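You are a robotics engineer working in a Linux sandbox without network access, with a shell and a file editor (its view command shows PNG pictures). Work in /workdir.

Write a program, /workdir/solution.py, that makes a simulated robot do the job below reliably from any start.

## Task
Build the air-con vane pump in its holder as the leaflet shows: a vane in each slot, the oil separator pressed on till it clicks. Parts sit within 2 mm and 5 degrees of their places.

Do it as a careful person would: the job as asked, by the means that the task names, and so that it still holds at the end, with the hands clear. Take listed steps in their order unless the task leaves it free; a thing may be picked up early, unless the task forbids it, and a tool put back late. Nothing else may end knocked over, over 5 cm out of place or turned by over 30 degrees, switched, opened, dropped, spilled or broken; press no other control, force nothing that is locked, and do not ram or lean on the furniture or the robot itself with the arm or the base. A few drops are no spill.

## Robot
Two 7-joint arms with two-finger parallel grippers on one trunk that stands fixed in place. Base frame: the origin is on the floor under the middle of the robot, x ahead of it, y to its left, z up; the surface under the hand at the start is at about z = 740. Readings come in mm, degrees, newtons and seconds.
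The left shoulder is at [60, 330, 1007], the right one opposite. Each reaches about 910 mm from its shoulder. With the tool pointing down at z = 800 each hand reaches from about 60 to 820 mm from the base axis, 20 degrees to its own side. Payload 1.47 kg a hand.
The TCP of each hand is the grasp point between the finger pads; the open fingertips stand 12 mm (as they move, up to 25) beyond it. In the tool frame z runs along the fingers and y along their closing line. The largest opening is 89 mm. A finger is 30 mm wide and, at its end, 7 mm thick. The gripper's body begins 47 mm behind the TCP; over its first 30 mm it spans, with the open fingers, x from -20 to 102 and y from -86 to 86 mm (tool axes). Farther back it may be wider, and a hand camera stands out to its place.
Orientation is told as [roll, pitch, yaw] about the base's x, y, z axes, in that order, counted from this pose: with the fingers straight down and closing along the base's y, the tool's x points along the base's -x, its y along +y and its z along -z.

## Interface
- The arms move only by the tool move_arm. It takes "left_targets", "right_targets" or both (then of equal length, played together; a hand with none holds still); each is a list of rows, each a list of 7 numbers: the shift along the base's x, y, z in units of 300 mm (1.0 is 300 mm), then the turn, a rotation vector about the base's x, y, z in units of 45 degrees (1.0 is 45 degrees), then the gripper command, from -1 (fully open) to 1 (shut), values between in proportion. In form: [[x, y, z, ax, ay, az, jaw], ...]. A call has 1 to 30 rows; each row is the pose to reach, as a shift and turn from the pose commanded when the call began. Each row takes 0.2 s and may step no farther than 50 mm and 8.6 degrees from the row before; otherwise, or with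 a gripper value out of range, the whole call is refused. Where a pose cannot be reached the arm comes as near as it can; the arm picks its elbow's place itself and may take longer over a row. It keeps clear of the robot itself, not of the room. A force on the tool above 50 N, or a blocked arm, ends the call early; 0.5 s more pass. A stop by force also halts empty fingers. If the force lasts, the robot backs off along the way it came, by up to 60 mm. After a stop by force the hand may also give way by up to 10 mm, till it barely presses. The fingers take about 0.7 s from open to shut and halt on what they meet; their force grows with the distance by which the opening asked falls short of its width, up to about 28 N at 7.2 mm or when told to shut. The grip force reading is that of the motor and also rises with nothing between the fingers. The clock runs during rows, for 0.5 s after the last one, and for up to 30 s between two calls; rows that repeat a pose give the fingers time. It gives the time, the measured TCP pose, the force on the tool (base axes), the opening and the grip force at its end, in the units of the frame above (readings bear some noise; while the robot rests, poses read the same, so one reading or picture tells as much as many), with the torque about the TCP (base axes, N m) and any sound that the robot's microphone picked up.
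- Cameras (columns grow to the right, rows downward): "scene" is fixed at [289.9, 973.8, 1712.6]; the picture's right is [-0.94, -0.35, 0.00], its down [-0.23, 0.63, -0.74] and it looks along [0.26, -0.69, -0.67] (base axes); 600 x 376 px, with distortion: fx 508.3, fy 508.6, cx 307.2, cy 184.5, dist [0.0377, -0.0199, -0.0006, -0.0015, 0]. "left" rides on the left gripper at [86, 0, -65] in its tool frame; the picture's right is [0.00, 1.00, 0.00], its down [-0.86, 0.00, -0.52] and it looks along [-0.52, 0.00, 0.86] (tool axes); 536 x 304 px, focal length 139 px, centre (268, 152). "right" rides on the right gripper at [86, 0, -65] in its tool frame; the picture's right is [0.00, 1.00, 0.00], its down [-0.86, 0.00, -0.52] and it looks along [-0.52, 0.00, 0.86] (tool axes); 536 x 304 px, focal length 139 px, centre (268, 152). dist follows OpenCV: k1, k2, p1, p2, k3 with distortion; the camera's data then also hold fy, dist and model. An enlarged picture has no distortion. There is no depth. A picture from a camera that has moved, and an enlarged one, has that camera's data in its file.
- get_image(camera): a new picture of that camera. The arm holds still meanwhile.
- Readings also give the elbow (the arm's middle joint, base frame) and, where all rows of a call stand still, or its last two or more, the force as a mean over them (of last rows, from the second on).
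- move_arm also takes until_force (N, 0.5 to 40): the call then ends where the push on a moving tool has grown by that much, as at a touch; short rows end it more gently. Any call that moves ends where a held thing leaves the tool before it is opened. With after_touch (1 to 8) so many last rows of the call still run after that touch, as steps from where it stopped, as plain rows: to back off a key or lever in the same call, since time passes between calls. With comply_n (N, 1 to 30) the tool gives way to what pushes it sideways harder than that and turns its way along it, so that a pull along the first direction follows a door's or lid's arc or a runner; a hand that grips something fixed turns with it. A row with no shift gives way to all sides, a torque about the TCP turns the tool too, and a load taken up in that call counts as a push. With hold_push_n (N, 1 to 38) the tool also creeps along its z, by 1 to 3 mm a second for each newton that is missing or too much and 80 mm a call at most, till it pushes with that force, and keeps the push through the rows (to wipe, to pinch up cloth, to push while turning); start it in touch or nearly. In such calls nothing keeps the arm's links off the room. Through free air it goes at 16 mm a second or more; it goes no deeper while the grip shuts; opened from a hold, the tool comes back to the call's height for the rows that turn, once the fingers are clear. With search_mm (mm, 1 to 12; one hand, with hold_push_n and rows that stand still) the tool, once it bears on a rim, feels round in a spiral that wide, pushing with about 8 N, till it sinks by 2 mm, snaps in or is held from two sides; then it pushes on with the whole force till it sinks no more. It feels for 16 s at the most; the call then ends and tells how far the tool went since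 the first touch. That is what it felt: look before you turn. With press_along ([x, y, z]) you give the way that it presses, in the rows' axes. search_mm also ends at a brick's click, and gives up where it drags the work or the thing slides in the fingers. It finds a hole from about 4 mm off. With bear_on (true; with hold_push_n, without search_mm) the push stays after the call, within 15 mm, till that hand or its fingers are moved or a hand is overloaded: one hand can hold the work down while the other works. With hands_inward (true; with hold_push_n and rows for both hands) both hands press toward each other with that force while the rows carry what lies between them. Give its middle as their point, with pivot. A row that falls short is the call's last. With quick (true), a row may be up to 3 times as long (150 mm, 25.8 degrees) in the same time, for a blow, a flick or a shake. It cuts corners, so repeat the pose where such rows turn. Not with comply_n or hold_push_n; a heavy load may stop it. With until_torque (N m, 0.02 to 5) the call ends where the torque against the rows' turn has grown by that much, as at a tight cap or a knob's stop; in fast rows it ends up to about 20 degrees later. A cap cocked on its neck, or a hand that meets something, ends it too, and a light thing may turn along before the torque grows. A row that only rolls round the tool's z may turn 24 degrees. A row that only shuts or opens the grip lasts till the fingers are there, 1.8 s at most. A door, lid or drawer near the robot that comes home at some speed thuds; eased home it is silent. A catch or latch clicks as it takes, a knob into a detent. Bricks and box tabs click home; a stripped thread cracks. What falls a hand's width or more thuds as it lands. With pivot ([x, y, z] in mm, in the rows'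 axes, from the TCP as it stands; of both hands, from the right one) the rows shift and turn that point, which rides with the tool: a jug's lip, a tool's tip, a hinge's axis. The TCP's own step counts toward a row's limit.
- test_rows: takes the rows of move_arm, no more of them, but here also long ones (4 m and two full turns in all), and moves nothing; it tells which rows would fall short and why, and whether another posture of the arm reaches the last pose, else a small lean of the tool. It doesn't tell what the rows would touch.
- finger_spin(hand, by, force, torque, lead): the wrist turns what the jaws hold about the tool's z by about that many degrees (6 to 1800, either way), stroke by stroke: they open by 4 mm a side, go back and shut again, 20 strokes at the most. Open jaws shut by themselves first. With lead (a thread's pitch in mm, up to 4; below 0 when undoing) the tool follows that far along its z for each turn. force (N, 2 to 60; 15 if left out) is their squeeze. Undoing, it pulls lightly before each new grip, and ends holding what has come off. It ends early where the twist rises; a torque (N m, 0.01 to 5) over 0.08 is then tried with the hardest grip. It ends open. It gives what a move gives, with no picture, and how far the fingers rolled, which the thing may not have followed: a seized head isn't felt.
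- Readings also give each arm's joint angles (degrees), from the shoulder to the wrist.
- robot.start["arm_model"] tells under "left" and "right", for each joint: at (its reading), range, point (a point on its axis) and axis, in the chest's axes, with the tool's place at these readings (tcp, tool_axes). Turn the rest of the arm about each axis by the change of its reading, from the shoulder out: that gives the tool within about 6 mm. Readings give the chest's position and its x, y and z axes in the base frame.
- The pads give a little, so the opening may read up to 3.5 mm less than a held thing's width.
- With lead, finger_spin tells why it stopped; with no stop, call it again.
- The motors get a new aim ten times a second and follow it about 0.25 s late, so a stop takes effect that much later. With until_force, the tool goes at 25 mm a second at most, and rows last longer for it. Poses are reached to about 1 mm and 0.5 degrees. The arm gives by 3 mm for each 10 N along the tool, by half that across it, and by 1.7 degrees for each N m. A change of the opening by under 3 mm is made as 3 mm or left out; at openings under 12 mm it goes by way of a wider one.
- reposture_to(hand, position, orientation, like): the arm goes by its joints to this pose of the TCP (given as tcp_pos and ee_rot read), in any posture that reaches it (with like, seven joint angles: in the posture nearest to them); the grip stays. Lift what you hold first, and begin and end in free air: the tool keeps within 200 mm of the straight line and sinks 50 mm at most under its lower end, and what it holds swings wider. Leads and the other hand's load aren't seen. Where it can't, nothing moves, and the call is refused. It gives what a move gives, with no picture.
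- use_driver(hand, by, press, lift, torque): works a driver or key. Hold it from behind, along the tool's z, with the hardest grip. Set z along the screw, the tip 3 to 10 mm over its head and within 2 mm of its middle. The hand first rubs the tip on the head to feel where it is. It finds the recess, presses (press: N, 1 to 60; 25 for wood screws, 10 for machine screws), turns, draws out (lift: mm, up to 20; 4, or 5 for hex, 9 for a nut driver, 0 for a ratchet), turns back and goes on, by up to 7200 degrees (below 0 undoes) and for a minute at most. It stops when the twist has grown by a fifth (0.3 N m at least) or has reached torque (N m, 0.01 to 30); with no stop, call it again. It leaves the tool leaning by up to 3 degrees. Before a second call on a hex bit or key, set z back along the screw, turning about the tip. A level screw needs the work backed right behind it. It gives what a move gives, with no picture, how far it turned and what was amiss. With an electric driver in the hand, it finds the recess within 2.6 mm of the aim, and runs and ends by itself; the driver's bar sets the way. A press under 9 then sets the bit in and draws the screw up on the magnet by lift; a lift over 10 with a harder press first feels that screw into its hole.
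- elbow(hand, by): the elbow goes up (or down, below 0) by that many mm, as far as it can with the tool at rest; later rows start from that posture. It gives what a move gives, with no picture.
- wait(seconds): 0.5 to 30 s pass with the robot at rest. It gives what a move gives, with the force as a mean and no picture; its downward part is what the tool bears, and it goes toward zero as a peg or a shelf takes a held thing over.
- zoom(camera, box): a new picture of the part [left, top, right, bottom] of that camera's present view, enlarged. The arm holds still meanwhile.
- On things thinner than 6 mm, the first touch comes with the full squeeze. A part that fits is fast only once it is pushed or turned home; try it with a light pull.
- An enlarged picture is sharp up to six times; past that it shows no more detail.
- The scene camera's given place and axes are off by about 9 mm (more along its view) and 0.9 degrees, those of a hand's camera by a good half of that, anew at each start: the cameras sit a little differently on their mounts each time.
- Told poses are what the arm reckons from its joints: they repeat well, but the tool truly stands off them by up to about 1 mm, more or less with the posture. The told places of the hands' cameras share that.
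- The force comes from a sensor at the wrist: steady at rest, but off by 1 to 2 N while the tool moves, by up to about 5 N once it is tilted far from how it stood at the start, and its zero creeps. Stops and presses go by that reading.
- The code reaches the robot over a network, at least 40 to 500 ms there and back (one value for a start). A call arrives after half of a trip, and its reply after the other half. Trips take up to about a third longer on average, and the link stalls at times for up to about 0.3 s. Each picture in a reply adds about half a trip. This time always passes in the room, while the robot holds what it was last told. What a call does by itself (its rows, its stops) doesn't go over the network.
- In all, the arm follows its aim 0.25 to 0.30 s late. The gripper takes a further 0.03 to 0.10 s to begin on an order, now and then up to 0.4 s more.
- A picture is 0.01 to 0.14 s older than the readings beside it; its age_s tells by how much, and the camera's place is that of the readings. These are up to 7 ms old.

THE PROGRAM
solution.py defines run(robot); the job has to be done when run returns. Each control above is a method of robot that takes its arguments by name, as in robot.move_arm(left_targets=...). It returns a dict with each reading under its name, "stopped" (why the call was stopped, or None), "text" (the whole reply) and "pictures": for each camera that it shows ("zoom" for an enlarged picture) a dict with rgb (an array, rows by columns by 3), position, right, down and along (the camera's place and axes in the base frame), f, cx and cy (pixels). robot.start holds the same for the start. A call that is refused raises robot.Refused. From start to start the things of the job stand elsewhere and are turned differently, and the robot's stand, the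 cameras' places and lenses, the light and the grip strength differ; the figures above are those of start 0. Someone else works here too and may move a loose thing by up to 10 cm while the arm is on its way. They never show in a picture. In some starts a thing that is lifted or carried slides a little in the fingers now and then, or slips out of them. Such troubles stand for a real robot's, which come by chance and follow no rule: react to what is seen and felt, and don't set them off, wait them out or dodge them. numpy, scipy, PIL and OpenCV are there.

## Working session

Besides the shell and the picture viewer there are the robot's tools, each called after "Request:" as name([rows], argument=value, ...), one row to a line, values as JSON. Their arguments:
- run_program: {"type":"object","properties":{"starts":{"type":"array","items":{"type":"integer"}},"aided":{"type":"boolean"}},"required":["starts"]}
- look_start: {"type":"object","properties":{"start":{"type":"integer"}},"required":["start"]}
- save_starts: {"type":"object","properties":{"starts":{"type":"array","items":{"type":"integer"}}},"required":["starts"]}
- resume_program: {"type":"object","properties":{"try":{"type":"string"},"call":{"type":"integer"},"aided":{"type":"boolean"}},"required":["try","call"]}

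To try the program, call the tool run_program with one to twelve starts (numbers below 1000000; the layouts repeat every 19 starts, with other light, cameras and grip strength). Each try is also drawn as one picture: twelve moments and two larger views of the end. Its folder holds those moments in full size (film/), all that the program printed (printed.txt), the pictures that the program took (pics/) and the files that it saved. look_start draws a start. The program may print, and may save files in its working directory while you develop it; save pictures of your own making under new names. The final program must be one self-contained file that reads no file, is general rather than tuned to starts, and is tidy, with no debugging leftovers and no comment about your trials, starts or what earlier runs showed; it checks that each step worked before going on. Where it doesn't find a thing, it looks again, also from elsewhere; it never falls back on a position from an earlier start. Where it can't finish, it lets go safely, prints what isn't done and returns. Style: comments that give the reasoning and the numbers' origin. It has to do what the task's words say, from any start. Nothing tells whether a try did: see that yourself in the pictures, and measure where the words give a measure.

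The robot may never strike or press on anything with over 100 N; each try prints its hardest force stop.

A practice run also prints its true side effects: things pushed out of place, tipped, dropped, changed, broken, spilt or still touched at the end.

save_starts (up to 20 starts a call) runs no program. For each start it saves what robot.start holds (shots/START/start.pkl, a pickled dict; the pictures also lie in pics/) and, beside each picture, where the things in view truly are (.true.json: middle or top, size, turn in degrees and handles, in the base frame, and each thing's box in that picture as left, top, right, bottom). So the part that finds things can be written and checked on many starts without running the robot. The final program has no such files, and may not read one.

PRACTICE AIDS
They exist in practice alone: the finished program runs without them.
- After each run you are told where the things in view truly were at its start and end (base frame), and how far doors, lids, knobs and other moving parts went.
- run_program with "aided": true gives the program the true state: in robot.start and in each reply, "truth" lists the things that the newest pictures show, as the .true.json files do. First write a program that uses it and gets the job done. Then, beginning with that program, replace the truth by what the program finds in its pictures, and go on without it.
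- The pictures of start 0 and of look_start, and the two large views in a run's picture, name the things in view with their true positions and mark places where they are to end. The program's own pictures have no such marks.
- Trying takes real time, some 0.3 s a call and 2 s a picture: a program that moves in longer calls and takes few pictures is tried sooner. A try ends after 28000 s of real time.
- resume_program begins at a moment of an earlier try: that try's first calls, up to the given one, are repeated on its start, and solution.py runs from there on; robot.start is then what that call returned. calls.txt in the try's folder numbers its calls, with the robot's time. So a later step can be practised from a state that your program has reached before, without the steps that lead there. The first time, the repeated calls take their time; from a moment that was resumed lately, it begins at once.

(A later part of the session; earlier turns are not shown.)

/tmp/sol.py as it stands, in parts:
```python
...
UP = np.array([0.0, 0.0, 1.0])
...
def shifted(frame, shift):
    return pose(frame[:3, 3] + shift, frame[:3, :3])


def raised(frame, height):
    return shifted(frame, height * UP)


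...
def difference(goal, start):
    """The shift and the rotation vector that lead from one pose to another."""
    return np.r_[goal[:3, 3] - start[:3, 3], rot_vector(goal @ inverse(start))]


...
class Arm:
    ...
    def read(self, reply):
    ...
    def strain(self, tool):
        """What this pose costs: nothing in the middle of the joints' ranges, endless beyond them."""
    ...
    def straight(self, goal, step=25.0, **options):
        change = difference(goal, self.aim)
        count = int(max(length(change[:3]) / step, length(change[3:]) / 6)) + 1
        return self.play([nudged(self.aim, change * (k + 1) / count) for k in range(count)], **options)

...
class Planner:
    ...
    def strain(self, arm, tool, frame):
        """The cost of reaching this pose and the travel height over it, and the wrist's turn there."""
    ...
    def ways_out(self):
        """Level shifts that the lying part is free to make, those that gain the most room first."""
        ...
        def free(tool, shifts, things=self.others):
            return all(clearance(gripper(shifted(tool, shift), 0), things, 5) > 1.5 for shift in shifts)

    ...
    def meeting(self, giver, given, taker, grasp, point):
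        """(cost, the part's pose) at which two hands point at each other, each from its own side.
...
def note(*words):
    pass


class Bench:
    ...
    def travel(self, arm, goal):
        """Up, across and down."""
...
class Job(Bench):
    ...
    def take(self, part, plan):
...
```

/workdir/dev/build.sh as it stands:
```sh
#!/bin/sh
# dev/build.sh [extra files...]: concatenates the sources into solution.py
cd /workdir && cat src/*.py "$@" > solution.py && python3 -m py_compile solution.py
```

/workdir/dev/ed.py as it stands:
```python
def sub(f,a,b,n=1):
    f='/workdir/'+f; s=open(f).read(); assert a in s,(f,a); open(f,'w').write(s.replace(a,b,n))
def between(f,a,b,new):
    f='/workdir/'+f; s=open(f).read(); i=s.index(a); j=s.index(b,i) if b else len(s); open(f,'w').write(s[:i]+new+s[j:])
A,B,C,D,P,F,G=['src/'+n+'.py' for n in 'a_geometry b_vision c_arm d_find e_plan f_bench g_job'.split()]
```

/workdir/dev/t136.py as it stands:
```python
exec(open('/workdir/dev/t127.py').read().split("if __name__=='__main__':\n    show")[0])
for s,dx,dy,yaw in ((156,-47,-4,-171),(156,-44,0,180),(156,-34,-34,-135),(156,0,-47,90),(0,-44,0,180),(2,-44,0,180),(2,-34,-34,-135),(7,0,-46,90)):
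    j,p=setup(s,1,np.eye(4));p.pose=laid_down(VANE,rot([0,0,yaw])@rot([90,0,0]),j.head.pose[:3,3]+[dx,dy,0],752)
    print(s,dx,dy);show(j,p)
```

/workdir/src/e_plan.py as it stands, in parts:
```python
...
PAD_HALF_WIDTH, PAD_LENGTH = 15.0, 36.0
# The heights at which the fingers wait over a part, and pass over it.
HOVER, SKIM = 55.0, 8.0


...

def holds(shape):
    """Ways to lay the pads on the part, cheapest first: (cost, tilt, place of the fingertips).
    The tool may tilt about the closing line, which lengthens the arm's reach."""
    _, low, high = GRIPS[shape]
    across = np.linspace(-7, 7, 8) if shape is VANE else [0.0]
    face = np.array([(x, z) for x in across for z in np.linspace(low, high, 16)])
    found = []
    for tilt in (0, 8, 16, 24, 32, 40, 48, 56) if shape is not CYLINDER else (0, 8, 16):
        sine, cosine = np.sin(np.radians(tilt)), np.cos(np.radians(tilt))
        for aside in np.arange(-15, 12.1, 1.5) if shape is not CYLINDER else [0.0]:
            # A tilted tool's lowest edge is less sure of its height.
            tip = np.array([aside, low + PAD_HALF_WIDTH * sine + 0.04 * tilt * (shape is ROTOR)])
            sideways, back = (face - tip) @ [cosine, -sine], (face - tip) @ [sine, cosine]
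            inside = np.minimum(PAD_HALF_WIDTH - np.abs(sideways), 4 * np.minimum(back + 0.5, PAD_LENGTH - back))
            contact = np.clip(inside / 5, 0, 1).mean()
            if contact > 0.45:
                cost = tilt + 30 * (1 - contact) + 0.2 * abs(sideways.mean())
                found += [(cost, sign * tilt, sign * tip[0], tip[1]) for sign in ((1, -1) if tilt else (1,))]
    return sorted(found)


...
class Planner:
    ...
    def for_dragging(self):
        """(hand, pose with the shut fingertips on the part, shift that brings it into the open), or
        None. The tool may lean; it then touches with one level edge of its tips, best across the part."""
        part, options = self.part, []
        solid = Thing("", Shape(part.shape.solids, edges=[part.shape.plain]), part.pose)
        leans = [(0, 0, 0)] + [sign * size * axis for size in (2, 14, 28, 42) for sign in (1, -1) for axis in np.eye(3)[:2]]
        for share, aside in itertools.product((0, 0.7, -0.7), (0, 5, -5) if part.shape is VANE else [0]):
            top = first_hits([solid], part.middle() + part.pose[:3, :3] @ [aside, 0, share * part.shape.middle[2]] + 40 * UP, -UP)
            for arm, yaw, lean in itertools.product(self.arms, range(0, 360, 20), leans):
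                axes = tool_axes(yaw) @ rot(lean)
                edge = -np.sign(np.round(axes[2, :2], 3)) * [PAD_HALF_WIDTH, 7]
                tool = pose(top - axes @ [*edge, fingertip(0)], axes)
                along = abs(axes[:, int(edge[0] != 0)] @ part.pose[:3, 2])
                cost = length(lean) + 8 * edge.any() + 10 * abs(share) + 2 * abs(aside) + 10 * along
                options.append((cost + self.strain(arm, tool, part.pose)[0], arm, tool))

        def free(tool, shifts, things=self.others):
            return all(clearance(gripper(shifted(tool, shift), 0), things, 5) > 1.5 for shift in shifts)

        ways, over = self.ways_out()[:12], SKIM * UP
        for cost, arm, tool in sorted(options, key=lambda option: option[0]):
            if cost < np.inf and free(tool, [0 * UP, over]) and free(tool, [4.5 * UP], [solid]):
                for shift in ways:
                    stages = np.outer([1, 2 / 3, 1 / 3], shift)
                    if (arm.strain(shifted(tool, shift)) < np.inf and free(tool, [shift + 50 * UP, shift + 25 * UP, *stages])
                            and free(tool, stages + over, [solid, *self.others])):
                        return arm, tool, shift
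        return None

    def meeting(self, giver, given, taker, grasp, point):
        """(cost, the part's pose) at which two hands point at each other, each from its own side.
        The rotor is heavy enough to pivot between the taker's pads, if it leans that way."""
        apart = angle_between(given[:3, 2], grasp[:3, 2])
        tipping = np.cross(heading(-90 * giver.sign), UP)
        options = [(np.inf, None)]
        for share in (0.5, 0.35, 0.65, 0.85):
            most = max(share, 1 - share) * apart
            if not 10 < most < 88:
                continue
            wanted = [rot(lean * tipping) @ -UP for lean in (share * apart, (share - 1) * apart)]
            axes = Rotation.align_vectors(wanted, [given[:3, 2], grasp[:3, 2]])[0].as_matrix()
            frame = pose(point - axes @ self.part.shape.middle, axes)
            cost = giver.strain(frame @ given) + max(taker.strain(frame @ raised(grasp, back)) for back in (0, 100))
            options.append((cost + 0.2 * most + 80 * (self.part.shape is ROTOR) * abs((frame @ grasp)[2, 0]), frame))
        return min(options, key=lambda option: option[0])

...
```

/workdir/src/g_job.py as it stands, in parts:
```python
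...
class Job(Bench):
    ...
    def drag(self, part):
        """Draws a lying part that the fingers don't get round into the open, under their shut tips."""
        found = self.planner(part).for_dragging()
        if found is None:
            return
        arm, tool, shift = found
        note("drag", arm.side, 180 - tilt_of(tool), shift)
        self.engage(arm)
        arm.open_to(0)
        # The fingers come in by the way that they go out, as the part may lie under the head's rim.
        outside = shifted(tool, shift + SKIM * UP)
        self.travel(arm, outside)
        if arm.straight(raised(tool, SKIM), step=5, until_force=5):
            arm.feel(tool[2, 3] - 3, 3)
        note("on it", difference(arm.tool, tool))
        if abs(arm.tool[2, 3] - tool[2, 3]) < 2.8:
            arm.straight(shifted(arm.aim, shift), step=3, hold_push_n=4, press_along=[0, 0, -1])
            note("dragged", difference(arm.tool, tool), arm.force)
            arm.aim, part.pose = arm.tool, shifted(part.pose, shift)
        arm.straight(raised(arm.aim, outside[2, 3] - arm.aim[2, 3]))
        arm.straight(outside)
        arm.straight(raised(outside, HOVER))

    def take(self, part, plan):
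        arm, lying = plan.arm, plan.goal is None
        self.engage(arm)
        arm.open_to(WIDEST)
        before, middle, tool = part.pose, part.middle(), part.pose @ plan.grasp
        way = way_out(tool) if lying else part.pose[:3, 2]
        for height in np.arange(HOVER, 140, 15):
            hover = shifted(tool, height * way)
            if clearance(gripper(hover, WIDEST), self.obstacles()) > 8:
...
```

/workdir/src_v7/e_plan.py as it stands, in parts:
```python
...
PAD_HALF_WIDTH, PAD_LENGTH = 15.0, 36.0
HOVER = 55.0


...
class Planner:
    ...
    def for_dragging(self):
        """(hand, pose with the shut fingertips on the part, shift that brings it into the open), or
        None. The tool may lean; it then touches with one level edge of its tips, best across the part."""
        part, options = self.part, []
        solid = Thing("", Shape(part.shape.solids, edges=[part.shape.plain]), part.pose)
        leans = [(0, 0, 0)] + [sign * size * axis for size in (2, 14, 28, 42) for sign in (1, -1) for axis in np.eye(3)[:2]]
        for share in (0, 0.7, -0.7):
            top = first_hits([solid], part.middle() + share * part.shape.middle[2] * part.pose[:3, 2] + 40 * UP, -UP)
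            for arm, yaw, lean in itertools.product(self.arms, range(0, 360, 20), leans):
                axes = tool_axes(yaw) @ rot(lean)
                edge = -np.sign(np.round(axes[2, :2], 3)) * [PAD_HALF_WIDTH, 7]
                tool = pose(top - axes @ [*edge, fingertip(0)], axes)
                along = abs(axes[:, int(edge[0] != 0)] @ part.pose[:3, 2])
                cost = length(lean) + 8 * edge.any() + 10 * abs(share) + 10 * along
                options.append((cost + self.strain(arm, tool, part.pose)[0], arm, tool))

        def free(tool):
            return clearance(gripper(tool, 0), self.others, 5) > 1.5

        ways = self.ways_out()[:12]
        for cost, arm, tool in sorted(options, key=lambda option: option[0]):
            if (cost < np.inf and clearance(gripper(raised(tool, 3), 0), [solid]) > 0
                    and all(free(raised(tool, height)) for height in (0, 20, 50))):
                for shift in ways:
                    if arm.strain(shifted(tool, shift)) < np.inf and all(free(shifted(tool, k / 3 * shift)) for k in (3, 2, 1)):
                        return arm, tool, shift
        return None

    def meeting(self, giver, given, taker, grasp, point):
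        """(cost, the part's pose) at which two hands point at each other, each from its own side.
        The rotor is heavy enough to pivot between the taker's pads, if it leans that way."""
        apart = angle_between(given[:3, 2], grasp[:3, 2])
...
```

```bash
cd /workdir && cat > /tmp/e12.py <<'EOF'
exec(open('/workdir/dev/ed.py').read())
between(P,'        ways, over = self.ways_out()','    def meeting(','''        ways = self.ways_out()[:12]
        for cost, arm, tool in sorted(options, key=lambda option: option[0]):
            back = skimming(tool)
            if cost < np.inf and free(tool, [0 * UP, back]) and free(tool, [back / 2], [solid]):
                for shift in ways:
                    stages = np.outer([1, 2 / 3, 1 / 3], shift)
                    if (arm.strain(shifted(tool, shift)) < np.inf and free(tool, [shift + 50 * UP, shift + 25 * UP, *stages])
                            and free(tool, stages + back, [solid, *self.others])):
                        return arm, tool, shift
        return None

''')
sub(P,'''# The heights at which the fingers wait over a part, and pass over it.
HOVER, SKIM = 55.0, 8.0
''','HOVER = 55.0\n')
sub(P,'def holds(shape):','''def skimming(tool):
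    """The shift back along the tool's axis that lifts the fingertips by 8 mm."""
    return 8 * tool[:3, 2] / tool[2, 2]


def holds(shape):''')
between(G,'        outside = shifted(tool, shift + SKIM * UP)','    def take(','''        back = skimming(tool)
        outside = shifted(tool, shift + back)
        self.travel(arm, outside)
        if arm.straight(shifted(tool, back), step=5, until_force=5):
            arm.straight(shifted(tool, -0.4 * back), step=4, until_force=3)
        note("on it", difference(arm.tool, tool))
        if abs(arm.tool[2, 3] - tool[2, 3]) < 2.8:
            arm.straight(shifted(arm.aim, shift), step=3, hold_push_n=4, press_along=[0, 0, -1])
            note("dragged", difference(arm.tool, tool), arm.force)
            arm.aim, part.pose = arm.tool, shifted(part.pose, shift)
        for frame in (shifted(arm.aim, back), outside, raised(outside, HOVER)):
            arm.straight(frame)

''')
EOF
python3 /tmp/e12.py; dev/build.sh; (python3 dev/t127.py > /tmp/t127.txt 2>&1 &); python3 dev/t136.py; cat /tmp/t127.txt
```

```text
156 -47 -4
  plan None 5
  drag ('left', 41.99999999999997, array([-67.66,  24.63,   0.  ])) 31
156 -44 0
  plan None 5
  drag None 30
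156 -34 -34
  plan None 5
  drag ('left', 41.99999999999997, array([-67.66, -24.63,   0.  ])) 28
156 0 -47
  plan None 4
  drag None 27
0 -44 0
  plan None 5
  drag None 38
2 -44 0
  plan None 6
  drag None 42
2 -34 -34
  plan None 7
  drag ('left', 41.99999999999997, array([-67.66, -24.63,   0.  ])) 41
7 0 -46
  plan None 6
  drag ('right', 41.99999999999997, array([ 12.5 , -70.91,   0.  ])) 37
  plan None 4
  drag ('right', 1.9999999999999432, array([ -9.72, -55.15,   0.  ])) 12
029_start142 59 0.8560157418251038 (array([700.49, 210.08, 796.57]), 41.28712697479718)
  plan ('left', 41, array([ 28.05, -20.37,  38.14]), np.float64(23.051724642344112)) 0
  plan ('left', 0, array([  0.  ,   0.  , 104.16]), 14) 3
029_start97 73 0.41711441968888885 (array([773.29, 148.36, 790.09]), 135.37325882674895)
029_start97 76 0.3728222354076538 (array([769.18, 157.1 , 795.82]), 29.18686785870712)
029_start97 82 0.58185187267964 (array([780.4 , 143.38, 779.46]), 116.72223988832741)
  plan ('left', 33, array([ 0.16, 17.51, 49.87]), 50) 1
```

```bash
cd /workdir && ls && wc -l src/*.py && cat dev/build.sh && cat dev/dbg.py && cat dev/stress2.py
```

```text
__pycache__
dev
pics
runs
shots
solution.py
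src
src_v1
src_v2
src_v3
src_v4
src_v5
src_v6
src_v7
start0
   367 src/a_geometry.py
   273 src/b_vision.py
   270 src/c_arm.py
   237 src/d_find.py
   322 src/e_plan.py
   399 src/f_bench.py
   545 src/g_job.py
  2413 total
#!/bin/sh
# dev/build.sh [extra files...]: concatenates the sources into solution.py
cd /workdir && cat src/*.py "$@" > solution.py && python3 -m py_compile solution.py


# ======== debug hooks (never in the final program) ========
import pickle as _pk, time as _tm, sys as _sys, os as _os
np.set_printoptions(precision=2, suppress=True, linewidth=220)
_LOG = []
_F = open('log.txt', 'w')
_J = open('joints.txt', 'w')
_T = [0.0, 0]
def _fmt(w):
    if isinstance(w, (float, np.floating)): return f'{w:.2f}'
    if isinstance(w, tuple): return '(' + ' '.join(_fmt(x) for x in w) + ')'
    return str(w).replace('\n', ' | ')
def note(*words):
    print(f'[{_T[0]:.0f}s c{_T[1]} v{len(_LOG) - 1}]', *[_fmt(w) for w in words], file=_F, flush=True)
_vi = View.__init__
def _vinit(s, picture, arm):
    _vi(s, picture, arm); s.idx = len(_LOG)
    _LOG.append(dict(pic=picture, side=arm.side, tool=arm.tool, gap=arm.gap, mount=arm.mount, cast=arm.cast, fits=[], call=_T[1]))
View.__init__ = _vinit
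_rf = refine
_NAMES = {v: k for k, v in list(globals().items()) if isinstance(v, Shape)}
def refine(views, things, sigma, others=(), **k):
    before = [(_NAMES.get(t.shape), t.pose) for t in things]
    fr, sh = _rf(views, things, sigma, others, **k)
    for v in views:
        _LOG[v.idx]['tool2'] = v.tool
        _LOG[v.idx]['fits'].append(dict(before=before, after=fr, share=sh, others=[(_NAMES.get(t.shape), t.pose) for t in others if t not in things and t.shape in _NAMES]))
    return fr, sh
class _Rob:
    def __init__(s, r): s.r = r; s.start = r.start; s.Refused = r.Refused
    def __getattr__(s, n):
        f = getattr(s.r, n)
        def call(**k):
            rep = f(**k); _T[1] += 1; _T[0] = rep.get('time', _T[0])
            if 'right_elbow' in rep:
                _ELB.append(rep['right_elbow'][1])
                print(_T[1], n, *[np.round(rep[f'{a}_{b}']).astype(int).tolist() for a in ('left', 'right') for b in ('tcp_pos', 'joint angles', 'elbow')], file=_J, flush=True)
            if n != 'zoom':
                extra = [l for l in rep['text'].split('\n') if not l.startswith(('left_', 'right_', 'time', 'chest', 'stops so far'))]
                extra = [l for l in extra if 'joints allow a turn' not in l and 'changed by as much' not in l]
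                if ''.join(extra).strip(): note('   #', n, ' '.join(extra)[:260])
            if 'truth' in rep and n == 'zoom': _TRUTH.append((len(_LOG), rep['truth']))
            return rep
        return call
_ELB = []; _TRUTH = []
_run = run
def run(robot):
    t0 = _tm.process_time()
    try:
        _run(_Rob(robot))
    except Exception:
        import traceback; note(traceback.format_exc()); print(traceback.format_exc()[-160:])
    finally:
        note('end; cpu', _tm.process_time() - t0, 'elbow min y', min(_ELB))
        _pk.dump(_LOG, open('log.pkl', 'wb')); _pk.dump(_TRUTH, open('truth.pkl', 'wb'))


# ======== stress harness: drops parts early in the carry (never in the final program) ========
_S = {}
_put = Job.put
def _sput(self, arm, doubt):
    if not _S:
        rng = np.random.default_rng(int(self.robot.start['pictures']['scene']['rgb'].sum()) % 100000)
        _S.update(rng=rng, drop={self.pins[rng.integers(2)], *rng.choice(self.vanes, 3, replace=False),
                                 *rng.choice([self.cylinder, self.rotor, self.plate, self.separator], 2, replace=False)})
    part, rng = arm.held, _S['rng']
    if part in _S['drop']:
        _S['drop'].discard(part)
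        plan = self.plan_held(arm)
        hover = raised(plan.goal, PLACES[part.shape][1] + 29) @ plan.grasp
        start = raised(arm.aim, max(-self.headroom(arm, arm.aim), 0))
        rise = start[2, 3] - arm.aim[2, 3]
        far = rng.uniform(0.3 * rise, rise + min(110, 0.55 * length((hover[:3, 3] - start[:3, 3])[:2])))
        if far < rise:
            arm.straight(raised(arm.aim, far)); onward = UP
        else:
            onward = unit((hover[:3, 3] - start[:3, 3]) * [1, 1, 0])
            way = arm.sweep(start, hover)
            tool = min(way, key=lambda t: abs(length((t[:3, 3] - start[:3, 3])[:2]) - (far - rise) + 15))
            self.travel(arm, raised(tool, max(-self.headroom(arm, tool), 0)))
        note("DROP", part.name, far - rise, apply(inverse(self.site), part.pose[:3, 3]))
        arm.jaw = 1 - 2 * min(arm.width + 8, WIDEST) / WIDEST
        arm.play([shifted(arm.aim, k * 12 * onward) for k in range(0, 4)])
        arm.open_to(opening(arm.width)); arm.open_to(0)
        arm.check_grip()
    return _put(self, arm, doubt)
Job.put = _sput
```

```bash
cd /workdir && cat src/a_geometry.py src/b_vision.py
```

```text
"""Builds the air-con vane pump in its holder, in the order of the leaflet:
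two dowel pins, cylinder, rotor, five vanes, rear plate, oil separator.

Every part goes through the same cycle: find it, measure its pose by fitting the edges of its
model to enlarged pictures of a hand camera, choose a hand and a grasp that suit both its present
and its final place, measure it again in the fingers, feel it home, and look whether it sits.

Lengths are in mm, angles in degrees, forces in N. A pose is a 4 x 4 matrix. The sizes of the
parts, the board and the gripper were measured in rectified pictures of the hand cameras.
"""
import itertools
import re
from functools import partial

import cv2
import numpy as np
from scipy import ndimage
from scipy.spatial.transform import Rotation

UP = np.array([0.0, 0.0, 1.0])
TABLE_HEIGHT = 740.0


class Trouble(Exception):
    """A step didn't work; the caller may try it another way."""


class Lost(Trouble):
    """The part isn't where it was thought to be."""


# ------------------------------------------------------------------------------------------------
# Poses
# ------------------------------------------------------------------------------------------------

def rot(vector):
    """Rotation matrix of a rotation vector."""
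    return cv2.Rodrigues(np.radians(np.asarray(vector, float)))[0]


def rot_vector(matrix):
    return np.degrees(Rotation.from_matrix(matrix[:3, :3]).as_rotvec())


def pose(place=(0, 0, 0), axes=None):
    result = np.eye(4)
    result[:3, 3] = place
    if axes is not None:
        result[:3, :3] = axes
    return result


def spun(angle):
    """Pose that is only turned about z."""
    return pose(axes=rot([0, 0, angle]))


def inverse(frame):
    return pose(-frame[:3, :3].T @ frame[:3, 3], frame[:3, :3].T)


def apply(frame, points):
    return np.asarray(points, float) @ frame[:3, :3].T + frame[:3, 3]


def shifted(frame, shift):
    return pose(frame[:3, 3] + shift, frame[:3, :3])


def raised(frame, height):
    return shifted(frame, height * UP)


def nudged(frame, change, about=(0, 0, 0)):
    """The frame shifted by change[:3] and turned by change[3:] about one of its own points."""
    pivot, axes = apply(frame, about), rot(change[3:6]) @ frame[:3, :3]
    return pose(pivot + change[:3] - axes @ about, axes)


def difference(goal, start):
    """The shift and the rotation vector that lead from one pose to another."""
    return np.r_[goal[:3, 3] - start[:3, 3], rot_vector(goal @ inverse(start))]


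def length(vector):
    return float(np.linalg.norm(vector))


def unit(vectors):
    vectors = np.asarray(vectors, float)
    return vectors / np.maximum(np.linalg.norm(vectors, axis=-1, keepdims=True), 1e-9)


def heading(angle):
    return np.array([np.cos(np.radians(angle)), np.sin(np.radians(angle)), 0.0])


def bearing(vector):
    return float(np.degrees(np.arctan2(vector[1], vector[0])))


def angle_between(first, second):
    return float(np.degrees(np.arccos(np.clip(unit(first) @ unit(second), -1, 1))))


def swing(first, second):
    """Rotation vector of the shortest turn from one direction to another."""
    return unit(np.cross(first, second)) * angle_between(first, second)


def wrapped(angle, period=360.0):
    return (angle + period / 2) % period - period / 2


# ------------------------------------------------------------------------------------------------
# Models: solids (for what hides or touches what) and edges (for fitting to pictures)
# ------------------------------------------------------------------------------------------------

class Round:
    """Upright round or oval cylinder."""

    def __init__(self, radius, bottom, top, at=(0, 0), radius_y=None):
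        self.radius, self.bottom, self.top, self.at = radius, bottom, top, np.array(at, float)
        self.radius_y = radius_y or radius

    def distance(self, points):
        x, y = points[..., 0] - self.at[0], points[..., 1] - self.at[1]
        across = np.hypot(x, y * (self.radius / self.radius_y)) - self.radius
        along = np.maximum(self.bottom - points[..., 2], points[..., 2] - self.top)
        return np.where((across > 0) & (along > 0), np.hypot(across, along), np.maximum(across, along))

    def edges(self, step):
        return np.vstack([circle(self.radius, z, self.at, self.radius_y, step) for z in (self.bottom, self.top)])


class Box:
    def __init__(self, x, y, z, frame=None):
        self.low, self.high = np.sort(np.array([x, y, z], float), axis=1).T
        self.frame = np.eye(4) if frame is None else frame

    def distance(self, points):
        local = apply(inverse(self.frame), points)
        out = np.maximum(self.low - local, local - self.high)
        return np.linalg.norm(np.maximum(out, 0), axis=-1) + np.minimum(out.max(axis=-1), 0)

    def corners(self):
        return apply(self.frame, list(itertools.product(*zip(self.low, self.high))))

    def edges(self, step):
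        corners = self.corners()
        return np.vstack([segment(corners[i], corners[i | bit], step)
                          for i in range(8) for bit in (1, 2, 4) if not i & bit])


def circle(radius, z, at=(0, 0), radius_y=None, step=1.6):
    """Samples of a level edge: rows of a point and the edge's direction there."""
    radius_y = radius_y or radius
    t = np.linspace(0, 2 * np.pi, max(20, int(2 * np.pi * radius / step)), endpoint=False)
    points = np.c_[at[0] + radius * np.cos(t), at[1] + radius_y * np.sin(t), np.full(len(t), z)]
    return np.c_[points, unit(np.c_[-radius * np.sin(t), radius_y * np.cos(t), 0 * t])]


def segment(start, end, step=1.2):
    start, end = np.array(start, float), np.array(end, float)
    count = max(3, int(length(end - start) / step))
    points = start + np.outer((np.arange(count) + 0.5) / count, end - start)
    return np.c_[points, np.tile(unit(end - start), (count, 1))]


def moved_edges(frame, edges):
    return np.c_[apply(frame, edges[:, :3]), edges[:, 3:] @ frame[:3, :3].T]


class Shape:
    """A rigid thing. `marks` are the edges that tell its turn about z, which repeats every
    `period` degrees; the outline of each of the `walls` depends on where it is seen from."""

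    def __init__(self, solids, hollows=(), edges=(), marks=(), walls=(), period=None):
        self.solids, self.hollows, self.walls, self.period = solids, hollows, walls, period
        self.plain = np.vstack([np.empty((0, 6)), *edges])
        self.marks = np.vstack([np.empty((0, 6)), *marks])
        self.points = np.vstack([self.plain, self.marks])[:, :3]
        self.hull = np.vstack([solid.edges(200)[:, :3] if isinstance(solid, Round) else solid.corners() for solid in solids])
        self.middle = (self.points.min(axis=0) + self.points.max(axis=0)) / 2
        self.size = float(np.linalg.norm(self.points - self.middle, axis=1).max())

    def distance(self, points):
        result = np.min([solid.distance(points) for solid in self.solids], axis=0)
        for hollow in self.hollows:
            result = np.maximum(result, -hollow.distance(points))
        return result

    def edges(self, eye, kind="all"):
        if kind == "marks":
            return self.marks
        rows = [self.plain, self.marks] if kind == "all" else [self.plain]
        for wall in self.walls:
            to_eye = eye[:2] - wall.at
            if length(to_eye) > 2 * wall.radius:
                aside = np.degrees(np.arccos(wall.radius / length(to_eye)))
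                for sign in (-1, 1):
                    foot = np.r_[wall.at, 0] + wall.radius * heading(bearing(to_eye) + sign * aside)
                    rows.append(segment(foot + (wall.bottom + 1) * UP, foot + (wall.top - 1) * UP))
        return np.vstack(rows)


# The pump's frame lies in the middle of the front head's top face. Its x runs through the two
# pin holes, away from the robot. Each part's own frame lies in the middle of its underside.
BOARD_Z, TABLE_Z = -46.0, -58.0
BOARD_X, BOARD_Y = (-120.0, 180.0), (-275.0, 275.0)
PIN_HOLES = [(38.0, 0.0), (-38.0, 0.0)]
PIN_CUPS = [(-15.0, 115.0), (-70.0, 115.0)]
VANE_BLOCKS = [(-50.0, -100.0 - 38.0 * k) for k in range(5)]
SPARE_STAND = (105.0, 150.0)
SLOT_ANGLES = [72.0 * k for k in range(5)]


def countersunk(radius, z, at=(0, 0), chamfer=0.9):
    return np.vstack([circle(radius + chamfer, z, at), circle(radius, z - chamfer, at)])


def rotor_marks():
    """Each of the five slots is 4.5 wide, 5.7 at its chamfered mouth."""
    rows = []
    for angle, side in itertools.product(SLOT_ANGLES, (-1, 1)):
        slot = [segment([9.5, side * 2.85, 76], [24.5, side * 2.85, 76]),
                segment([9.5, side * 2.25, 75.4], [24.5, side * 2.25, 75.4]),
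                segment([9.5, side * 2.25, 40], [24.5, side * 2.25, 40]),
                segment([24.9, side * 2.25, 41], [24.9, side * 2.25, 75], 3)]
        rows.append(moved_edges(spun(angle), np.vstack(slot)))
    return rows


HEAD = Shape(
    [Round(46, -16, 0), Round(35, BOARD_Z, -16)],
    [Round(7.2, -50, 5)] + [Round(3.2, -9, 5, at) for at in PIN_HOLES],
    edges=[circle(46, -0.4), countersunk(7.2, 0)],
    marks=[countersunk(3.2, 0, at) for at in PIN_HOLES], period=180)
PIN = Shape(
    [Round(3, 0, 54)],
    edges=[circle(2.3, 54), circle(3, 53.2), circle(3, 0.8), circle(2.3, 0)], walls=[Round(3, 0, 54)])
CYLINDER = Shape(
    [Round(46, 0, 36)],
    [Round(25.6, -5, 41, radius_y=30.3)] + [Round(3.2, -5, 41, at) for at in PIN_HOLES],
    edges=[circle(45.7, 35.9), circle(46, 0.4, step=3)],
    marks=[circle(26.0, 36, radius_y=30.7)] + [countersunk(3.2, 36, at, 0.7) for at in PIN_HOLES],
    walls=[Round(46, 0, 36)], period=180)
ROTOR = Shape(
    [Round(7, 0, 94), Round(25, 40, 76)],
    [Box((9.4, 30), (-2.3, 2.3), (35, 80), spun(angle)) for angle in SLOT_ANGLES],
    edges=[circle(25, 76, step=1.2), circle(25, 40, step=2), circle(5.8, 94), circle(7, 92.8), circle(7, 1.2),
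           circle(5.8, 0)],
    marks=rotor_marks(), walls=[Round(7, 0, 40), Round(25, 40, 76), Round(7, 76, 94)], period=72)
VANE_BOX = Box((-7.5, 7.5), (-2, 2), (0, 35.5))
VANE = Shape([VANE_BOX], edges=[Box((-7.35, 7.35), (-1.9, 1.9), (0.2, 35.3)).edges(0.9)])
PLATE = Shape(
    [Round(46, 0, 12), Round(16, 12, 26)],
    [Round(7.2, -5, 31)] + [Round(3.2, -5, 31, at) for at in PIN_HOLES],
    edges=[circle(45.8, 11.8), circle(46, 0.4, step=3), circle(15.8, 25.9), circle(16, 12), circle(7.1, 26)],
    marks=[circle(3.0, 12, at) for at in PIN_HOLES], walls=[Round(46, 0, 12), Round(16, 12, 26)], period=180)
SEPARATOR = Shape(
    [Round(20, 0, 25), Round(17, 25, 28), Round(5, 28, 36)],
    [Round(16.2, -5, 14), Round(3, 30, 41)],
    edges=[circle(20, 0.3), circle(16.5, 0), circle(20, 25), circle(17, 28), circle(4.9, 35.9), circle(3, 36)],
    walls=[Round(20, 0, 25), Round(5, 28, 36)])
CUP = Shape([Round(11.5, 0, 16)], [Round(3.5, 0, 21)], edges=[circle(11.5, 16, step=1)])
BLOCK_BOX = Box((-13.1, 13.1), (-7.1, 7.1), (0, 10))
BLOCK = Shape([BLOCK_BOX], [Box((-8, 8), (-2.5, 2.5), (0, 15))], edges=[BLOCK_BOX.edges(1.2)])
ROW_BOXES = [Box((-13.1, 13.1), (-7.1, 7.1), (0, 10), pose([*spot, BOARD_Z]) @ spun(90)) for spot in VANE_BLOCKS]
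ROW = Shape(ROW_BOXES, edges=[box.edges(2) for box in ROW_BOXES])
STAND = Shape([Round(15.5, 0, 40)], [Round(7.4, 0, 45)], edges=[circle(15.5, 40), circle(15.5, 0)])
BOARD_BOX = Box(BOARD_X, BOARD_Y, (TABLE_Z, BOARD_Z))
BOARD = Shape([BOARD_BOX], edges=[BOARD_BOX.edges(6)])
# The leaflet leans back from just behind the board; its place is sure only to about 7 mm.
LEAFLET_FOOT = 206.0
LEAFLET_BOX = Box((0, 60), (-215, 215), (0, 340), pose([LEAFLET_FOOT, 0, TABLE_Z], rot([0, 25, 0])))
LEAFLET = Shape([LEAFLET_BOX], edges=[LEAFLET_BOX.edges(15)])
# A partition stands along the table's right edge and goes on past the robot's shoulder.
PARTITION_BOX = Box((-1000, 500), (-1200, -570), (TABLE_Z, 1000))
PARTITION = Shape([PARTITION_BOX], edges=[PARTITION_BOX.edges(300)])
# The part of the table where loose things can lie.
TABLE_BOX = Box((-385, 420), (-520, 610), (TABLE_Z - 60, TABLE_Z))
TABLE = Shape([TABLE_BOX], edges=[TABLE_BOX.edges(200)])


class Thing:
    def __init__(self, name, shape, frame=None):
        self.name, self.shape, self.pose = name, shape, frame

    def middle(self):
        return apply(self.pose, self.shape.middle)

    def points(self):
        return apply(self.pose, self.shape.points)

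    def distance(self, points):
        return self.shape.distance(apply(inverse(self.pose), points))


def turned_like(shape, frame, model):
    """Of the poses that the shape can't tell from this one, the nearest to the model."""
    period = 180 if shape is VANE else shape.period or 0.01
    return frame @ spun(period * round(bearing(frame[:3, :3].T @ model[:3, 0]) / period))


def end_for_end(shape, frame):
    """A pin or vane is the same at both ends."""
    return frame @ pose(2 * shape.middle[2] * UP, rot([0, 180, 0]))


def first_hits(things, starts, direction):
    """Where rays from these points meet the first thing. Each step is as long as the free room.
    Rays that miss the table end just under its height."""
    points = np.array(starts, float)
    for _ in range(70):
        room = np.min([points[..., 2] - TABLE_HEIGHT + 3] + [thing.distance(points) for thing in things], axis=0)
        points += direction * np.where(room > 0.01, np.maximum(room, 1.5), room)[..., None]
    return points


def move_all(things, frame):
    """Moves the things as one body, till the first one has this pose."""
    move = frame @ inverse(things[0].pose)
    for thing in things:
        thing.pose = move @ thing.pose


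# The gripper, in the tool frame.
WIDEST = 88.8


def fingertip(gap):
    """How far the fingertips stand beyond the TCP. They ride on links of 55 mm, which point
    straight ahead at an opening of 18 mm (found by touching the table)."""
    return 25.2 - 55 + np.sqrt(55 ** 2 - ((gap - 18) / 2) ** 2)


def gripper_boxes(gap):
    tip, boxes = fingertip(gap), []
    for side in (-1, 1):
        for half_width, outer, back, front in ((15, 7, 40, 0), (8, 14, 40, 7), (15, 22, 56, 38),
                                               (9, 32, 70, 50), (9, 44, 100, 57)):
            boxes.append(Box((-half_width, half_width), (side * gap / 2, side * (gap / 2 + outer)),
                             (tip - back, tip - front)))
    body = Box((-34, 34), (-55, 55), (-160, -46))
    back_box = Box((-64, -34), (-25, 25), (-128, -78))
    wrist = Box((-48, 48), (-48, 48), (-290, -160))
    camera = Box((34, 115), (-22, 22), (-125, -54))
    return boxes + [body, back_box, wrist, camera]


def gripper(tool, gap):
    boxes = gripper_boxes(gap)
    outline = [np.c_[box.corners(), np.zeros((8, 3))] for box in boxes]
    outline += [boxes[0].edges(5), boxes[5].edges(5)]
    return Thing("gripper", Shape(boxes, edges=outline), tool)


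def clearance(mover, things, enough=30.0):
    """Least distance between one thing and some others; from `enough` on it isn't told exactly."""
    least, own = enough, mover.points()
    low, high = own.min(axis=0) - enough, own.max(axis=0) + enough
< truncated lines 363-364 >
....pose, thing.shape.hull)
        if (hull.min(axis=0) < high).all() and (hull.max(axis=0) > low).all():
            least = min(least, thing.distance(own).min(), mover.distance(thing.points()[::2]).min())
    return least


# ------------------------------------------------------------------------------------------------
# Measuring poses in pictures
# ------------------------------------------------------------------------------------------------

# A hand camera's nominal place on the tool; its true place is measured at the start.
NOMINAL_MOUNT = pose([86.3, 0, -64.6], rot([0, -31.15, 0]) @ rot([0, 0, 90]))
PICTURE, FOCAL = np.array([536.0, 304.0]), 138.8
# Nothing but the camera's own housing is nearer to it than this.
OWN_HOUSING = 45.0
# Where something may stand in a line of sight: counted from the thing seen, and from the camera,
# whose own fingers reach out to 140 mm.
NEAR_THING, NEAR_CAMERA = np.cumsum(np.minimum(0.9 * 1.13 ** np.arange(52), 3.0)), np.arange(70, 140, 4.0)

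# ln(R/G) and ln(G/B) of the things in view, counted from grey; shade hardly changes them.
GREY, BRASS, WOOD, RED = range(4)
COLOURS = np.array([[0.0, 0.0], [0.15, 0.53], [0.13, 0.245], [0.555, 0.145]], np.float32)


def tints(rgb):
    tone = np.log(cv2.GaussianBlur(rgb.astype(np.float32), (0, 0), 0.8) + 8)
    return tone[..., :2] - tone[..., 1:]


class View:
    """A picture of a hand camera, with the tool's pose and opening at that moment."""

    def __init__(self, picture, arm):
        self.rgb, self.f = picture["rgb"], picture["f"]
        self.centre = np.array([picture["cx"], picture["cy"]]) - 0.5
        self.arm, self.gap = arm, arm.gap
        # The camera's axes are told more finely than the tool's angles.
        axes = Rotation.from_matrix(np.c_[picture["right"], picture["down"], picture["along"]])
        self.tool = pose(arm.tool[:3, 3], axes.as_matrix() @ NOMINAL_MOUNT[:3, :3].T)
        # On a log scale an edge is as strong in the shade as in the light.
        self.tone = np.log(cv2.GaussianBlur(self.rgb.astype(np.float32), (0, 0), 0.7) + 25)
        self.slopes = [cv2.Sobel(self.tone, cv2.CV_32F, *order) / 8 for order in ((1, 0), (0, 1))]
        self.grain = max(float(np.median(np.linalg.norm(self.slopes[0], axis=2))), 0.006)
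        self.edge_maps = {}

    def camera(self):
        return self.tool @ self.arm.mount

    def pixels(self, seen):
        """Columns and rows of points that are given in the camera's frame."""
        return self.centre + self.f * seen[..., :2] / np.maximum(seen[..., 2:], 1.0)

    def project(self, points):
        return self.pixels(apply(inverse(self.camera()), points))

    def on_level(self, pixels, height):
        """Where the rays through these pixels meet a level plane."""
        camera, slopes = self.camera(), (np.asarray(pixels, float) - self.centre) / self.f
        rays = np.concatenate([slopes, np.ones_like(slopes[..., :1])], axis=-1) @ camera[:3, :3].T
        return camera[:3, 3] + rays * (height - camera[2, 3]) / np.minimum(rays[..., 2:], -0.05)

    def outline(self, things, above=0.0):
        """Mask of the pixels that these things cover with what they have above that height."""
        mask = np.zeros(self.rgb.shape[:2], np.uint8)
        for thing in things:
            for solid in thing.shape.solids:
                points = apply(thing.pose, solid.edges(3)[:, :3])
                seen = apply(inverse(self.camera()), np.maximum(points, [-np.inf, -np.inf, above]))
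                pixels = self.pixels(seen[seen[:, 2] > OWN_HOUSING])
                if len(pixels) and points[:, 2].max() > above:
                    cv2.fillConvexPoly(mask, cv2.convexHull(np.round(pixels).astype(np.int32)), 1)
        return mask > 0

    def colours(self):
        """For each pixel the nearest of the COLOURS."""
        tint = tints(self.rgb) - self.arm.cast
        return np.linalg.norm(tint[:, :, None] - COLOURS, axis=3).argmin(axis=2)

    def specks(self, size):
        """Mask of the pixels that differ by over 14 % from most others in a square of that size.
        It shows a pin, which mirrors the board's red, and a vane that is seen end on."""
        ground = np.log(cv2.medianBlur(self.rgb, size) + 25.0)
        return np.abs(self.tone - ground).max(axis=2) > 0.14

    def inside(self, pixels, border=4):
        return ((pixels > border) & (pixels < PICTURE - 1 - border)).all(axis=-1)

    def edge_map(self, tolerance):
        """For eight directions: whether an edge of that direction lies near each pixel."""
        if tolerance not in self.edge_maps:
            across = [heading(22.5 * k) for k in range(8)]
            slope = np.array([np.linalg.norm(self.slopes[0] * n[0] + self.slopes[1] * n[1], axis=2)
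                              for n in across], np.float32)
            strength = slope ** 2 / (slope ** 2 + (5 * self.grain) ** 2) * (slope / (slope.max(axis=0) + 1e-6)) ** 6
            self.edge_maps[tolerance] = ndimage.gaussian_filter(
                ndimage.maximum_filter(strength, (1, tolerance, tolerance)), (0, tolerance / 3, tolerance / 3))
        return self.edge_maps[tolerance]

    def edge_strength(self, pixels, normals):
        """From 0 to 1: the steepest slope along each normal, within 2 pixels."""
        line = (pixels[:, None] + np.arange(-2, 2.1, 0.5)[:, None] * normals[:, None]).astype(np.float32)
        slope = sum(cv2.remap(self.slopes[k], line[..., 0], line[..., 1], cv2.INTER_LINEAR) * normals[:, None, k, None]
                    for k in (0, 1))
        slope = np.linalg.norm(slope, axis=2).max(axis=1)
        return slope ** 2 / (slope ** 2 + (4 * self.grain) ** 2)

    def nearest_edges(self, pixels, normals, reach):
        """Looks along each normal for the picture's edge: how far off it is, and how clear."""
        steps = np.arange(-reach - 2, reach + 2.01, 0.5)
        line = pixels[:, None] + steps[None, :, None] * normals[:, None]
        along = normals[:, None, ::-1] * [1, -1]
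        profile = 0
        for aside in (-1.5, 0, 1.5):
            where = (line + aside * along).astype(np.float32)
            profile = profile + cv2.remap(self.tone, where[..., 0], where[..., 1], cv2.INTER_LINEAR,
                                          borderMode=cv2.BORDER_REPLICATE)
        slope = np.linalg.norm(ndimage.gaussian_filter1d(profile, 1.2, axis=1, order=1), axis=2) * 2 / 3
        clear = slope ** 2 / (slope ** 2 + (4 * self.grain) ** 2)
        peak = np.zeros(slope.shape, bool)
        peak[:, 3:-3] = (slope[:, 3:-3] >= slope[:, 2:-4]) & (slope[:, 3:-3] > slope[:, 4:-2])
        merit = peak * clear * slope ** 0.3 * np.exp(-0.5 * (steps / reach) ** 2)
        row, best = np.arange(len(pixels)), np.clip(merit.argmax(axis=1), 1, len(steps) - 2)
        before, at, after = (slope[row, best + k] for k in (-1, 0, 1))
        offset = steps[best] + np.clip(0.25 * (before - after) / np.minimum(before - 2 * at + after, -1e-9), -0.5, 0.5)
        return offset, peak[row, best] * clear[row, best]


def between_fingers(views):
    """The point midway between the open fingers, in the camera's frame. Their outer edges stand dark
    52 mm to either side and 15 mm toward the camera. Over several views the background evens out."""
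    ticks, edges = np.arange(-5, 5, 0.05), []
    for side in (-1, 1):
        points, profile = [[[15, side * 52 + tick, z] for tick in ticks] for z in range(-4, 9)], 0
        for view in views:
            where = view.project(apply(view.tool, points)).astype(np.float32)
            profile = profile + cv2.remap(view.tone, where[..., 0], where[..., 1], cv2.INTER_LINEAR).mean(axis=(0, 2))
        edges.append(ticks[np.argmax(side * ndimage.gaussian_filter1d(profile, 4, order=1))])
    return apply(inverse(views[0].arm.mount), [15, np.mean(edges), 2])


def hidden(eye, points, things):
    """Which of the points can't be seen from the eye: each ray is walked through the solids."""
    result = np.zeros(len(points), bool)
    if not len(points):
        return result
    far = np.linalg.norm(eye - points, axis=1)[:, None]
    steps = np.c_[np.tile(NEAR_THING, (len(points), 1)), np.maximum(far - NEAR_CAMERA, NEAR_THING[-1])]
    rays = points[:, None] + unit(eye - points)[:, None] * steps[..., None]
    rays[steps > far - OWN_HOUSING] = 1e4
    for thing in things:
        near = (np.linalg.norm(rays - thing.middle(), axis=2) < thing.shape.size + 2) & ~result[:, None]
        if near.any():
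            result[np.nonzero(near)[0][thing.distance(rays[near]) < -0.3]] = True
    return result


def visible_edges(view, thing, others=(), kind="all", most=700):
    """The thing's edges, in its own frame, that the view should show."""
    eye = view.camera()[:3, 3]
    edges = thing.shape.edges(apply(inverse(thing.pose), eye), kind)
    edges = edges[::1 + len(edges) // most]
    edges = edges[view.inside(view.project(apply(thing.pose, edges[:, :3])))]
    blockers = [thing, gripper(view.tool, view.gap), *(other for other in others if other is not thing)]
    return edges[~hidden(eye, apply(thing.pose, edges[:, :3]), blockers)]


def edge_normals(view, seen_from, edges):
    pixels = view.pixels(apply(seen_from, edges[:, :3]))
    along = unit(view.pixels(apply(seen_from, edges[:, :3] + 0.1 * edges[:, 3:])) - pixels)
    return pixels, along[:, ::-1] * [1, -1]


def edge_score(view, frame, edges, shifts, tolerance):
    """For each shift of the frame: the sum of the picture's edge strength along these edges."""
    if not len(edges):
        return np.zeros(len(shifts))
    normals = edge_normals(view, inverse(view.camera()) @ frame, edges)[1]
    direction = np.round(np.degrees(np.arctan2(normals[:, 1], normals[:, 0])) / 22.5).astype(int) % 8
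    pixels = view.project(apply(frame, edges[:, :3])[None] + shifts[:, None])
    column, row = np.moveaxis(np.clip(np.round(pixels), 0, PICTURE - 1).astype(int), -1, 0)
    return (view.edge_map(tolerance)[direction, row, column] * view.inside(pixels)).sum(axis=1)


def scan(views, shape, frames, span, others=(), kind="plain", step=1.5, plane=((1, 0, 0), (0, 1, 0))):
    """Slides each frame over a square, level unless another plane is given. Gives (score, best
    place) for each, best first."""
    ticks = np.arange(-(span // step), span // step + 1) * step
    shifts = np.array(list(itertools.product(ticks, ticks))) @ np.array(plane, float)
    found = []
    for frame in frames:
        total, count = np.zeros(len(shifts)), 0
        for view in views:
            edges = visible_edges(view, Thing("", shape, frame), others, kind, most=300)
            scale = view.f / length(apply(frame, shape.middle) - view.camera()[:3, 3])
            total += edge_score(view, frame, edges, shifts, 1 + 2 * max(1, int(round(0.6 * step * scale))))
            count += len(edges)
        found.append((total.max() / (count + 10), shifted(frame, shifts[total.argmax()])))
    return sorted(found, key=lambda entry: -entry[0])


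def best_turn(views, shape, frame, others=()):
    """The frame, turned about its z till the shape's marks lie on edges."""
    if not shape.period:
        return frame
    turns = [frame @ spun(angle) for angle in np.arange(0, shape.period, 2.5)]
    return scan(views, shape, turns, 0, others, "marks", step=1.0)[0][1]


def fit_edges(terms, sigma, reaches):
    """Least squares on the distances between model edges and picture edges.

    Each term is (view, edges, function from the unknowns to the model's pose in the camera's
    frame). The unknowns start at 0 and are expected within sigma. The search for edges narrows
    by `reaches` (pixels). Gives the unknowns and the share of the edges that the pictures confirm."""
    sigma = np.array(sigma, float)
    x, free = np.zeros(len(sigma)), np.nonzero(sigma)[0]
    terms = [term for term in terms if len(term[1]) > 5]
    if not terms:
        return x, 0.0
    for reach in reaches:
        found = []
        for view, edges, place in terms:
            pixels, normals = edge_normals(view, place(x), edges)
            offset, clear = view.nearest_edges(pixels, normals, reach)
            found.append((pixels + offset[:, None] * normals, normals, clear * view.inside(pixels)))
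        clear = np.concatenate([entry[2] for entry in found])

        def misses(values):
            return np.concatenate([((view.pixels(apply(place(values), edges[:, :3])) - goal) * normals).sum(axis=1)
                                   for (view, edges, place), (goal, normals, _) in zip(terms, found)])

        miss = misses(x)
        slopes = np.zeros((len(miss), len(free)))
        for column, index in enumerate(free):
            slopes[:, column] = (misses(x + 0.01 * np.eye(len(x))[index]) - miss) / 0.01
        for _ in range(4):
            # Neighbouring samples err alike, so each counts only in part against the expectation.
            weight = 0.3 * clear / (1 + (miss / (0.4 * reach)) ** 2) ** 2
            step = -np.linalg.solve(slopes.T @ (slopes * weight[:, None]) + np.diag(sigma[free] ** -2),
                                    slopes.T @ (weight * miss) + x[free] / sigma[free] ** 2)
            x[free] += step
            miss = miss + slopes @ step
    return x, float(np.mean(clear * (np.abs(miss) < 1.0)))


def refine(views, things, sigma, others=(), reaches=(6, 4, 3, 2, 1.5, 1.5), axes=None, pivot=None):
    """Moves the things, as one body, onto their edges. sigma holds three shifts and three turns,
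    along `axes` (the base's unless given) and about the pivot (the first thing's middle unless
    given). Gives the first thing's new pose and the confirmed share."""
    first, axes = things[0], np.eye(3) if axes is None else axes

    def moved(x):
        return nudged(first.pose, np.r_[axes @ x[:3], axes @ x[3:]], first.shape.middle if pivot is None else pivot)

    terms = []
    for view, thing in itertools.product(views, things):
        edges = visible_edges(view, thing, {*others, *things})
        edges = moved_edges(inverse(first.pose) @ thing.pose, edges)
        terms.append((view, edges, lambda x, to_camera=inverse(view.camera()): to_camera @ moved(x)))
    x, share = fit_edges(terms, sigma, reaches)
    return moved(x), share


def confirmed(view, frame, edges, reach=2):
    """The share of these edges that the picture shows within `reach` pixels of where they should be."""
    if not len(edges):
        return 0.0
    pixels, normals = edge_normals(view, inverse(view.camera()) @ frame, edges)
    offset, clear = view.nearest_edges(pixels, normals, reach)
    return float(np.mean(clear * (np.abs(offset) < reach)))


def agreement(views, thing, others):
    """How well the views bear out the thing's pose, from 0 to 1. A bright face blooms by about
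    2 pixels, so edges that are only near count by half."""
    return np.mean([confirmed(view, thing.pose, visible_edges(view, thing, others), reach)
                    for view in views for reach in (1, 3)])
```

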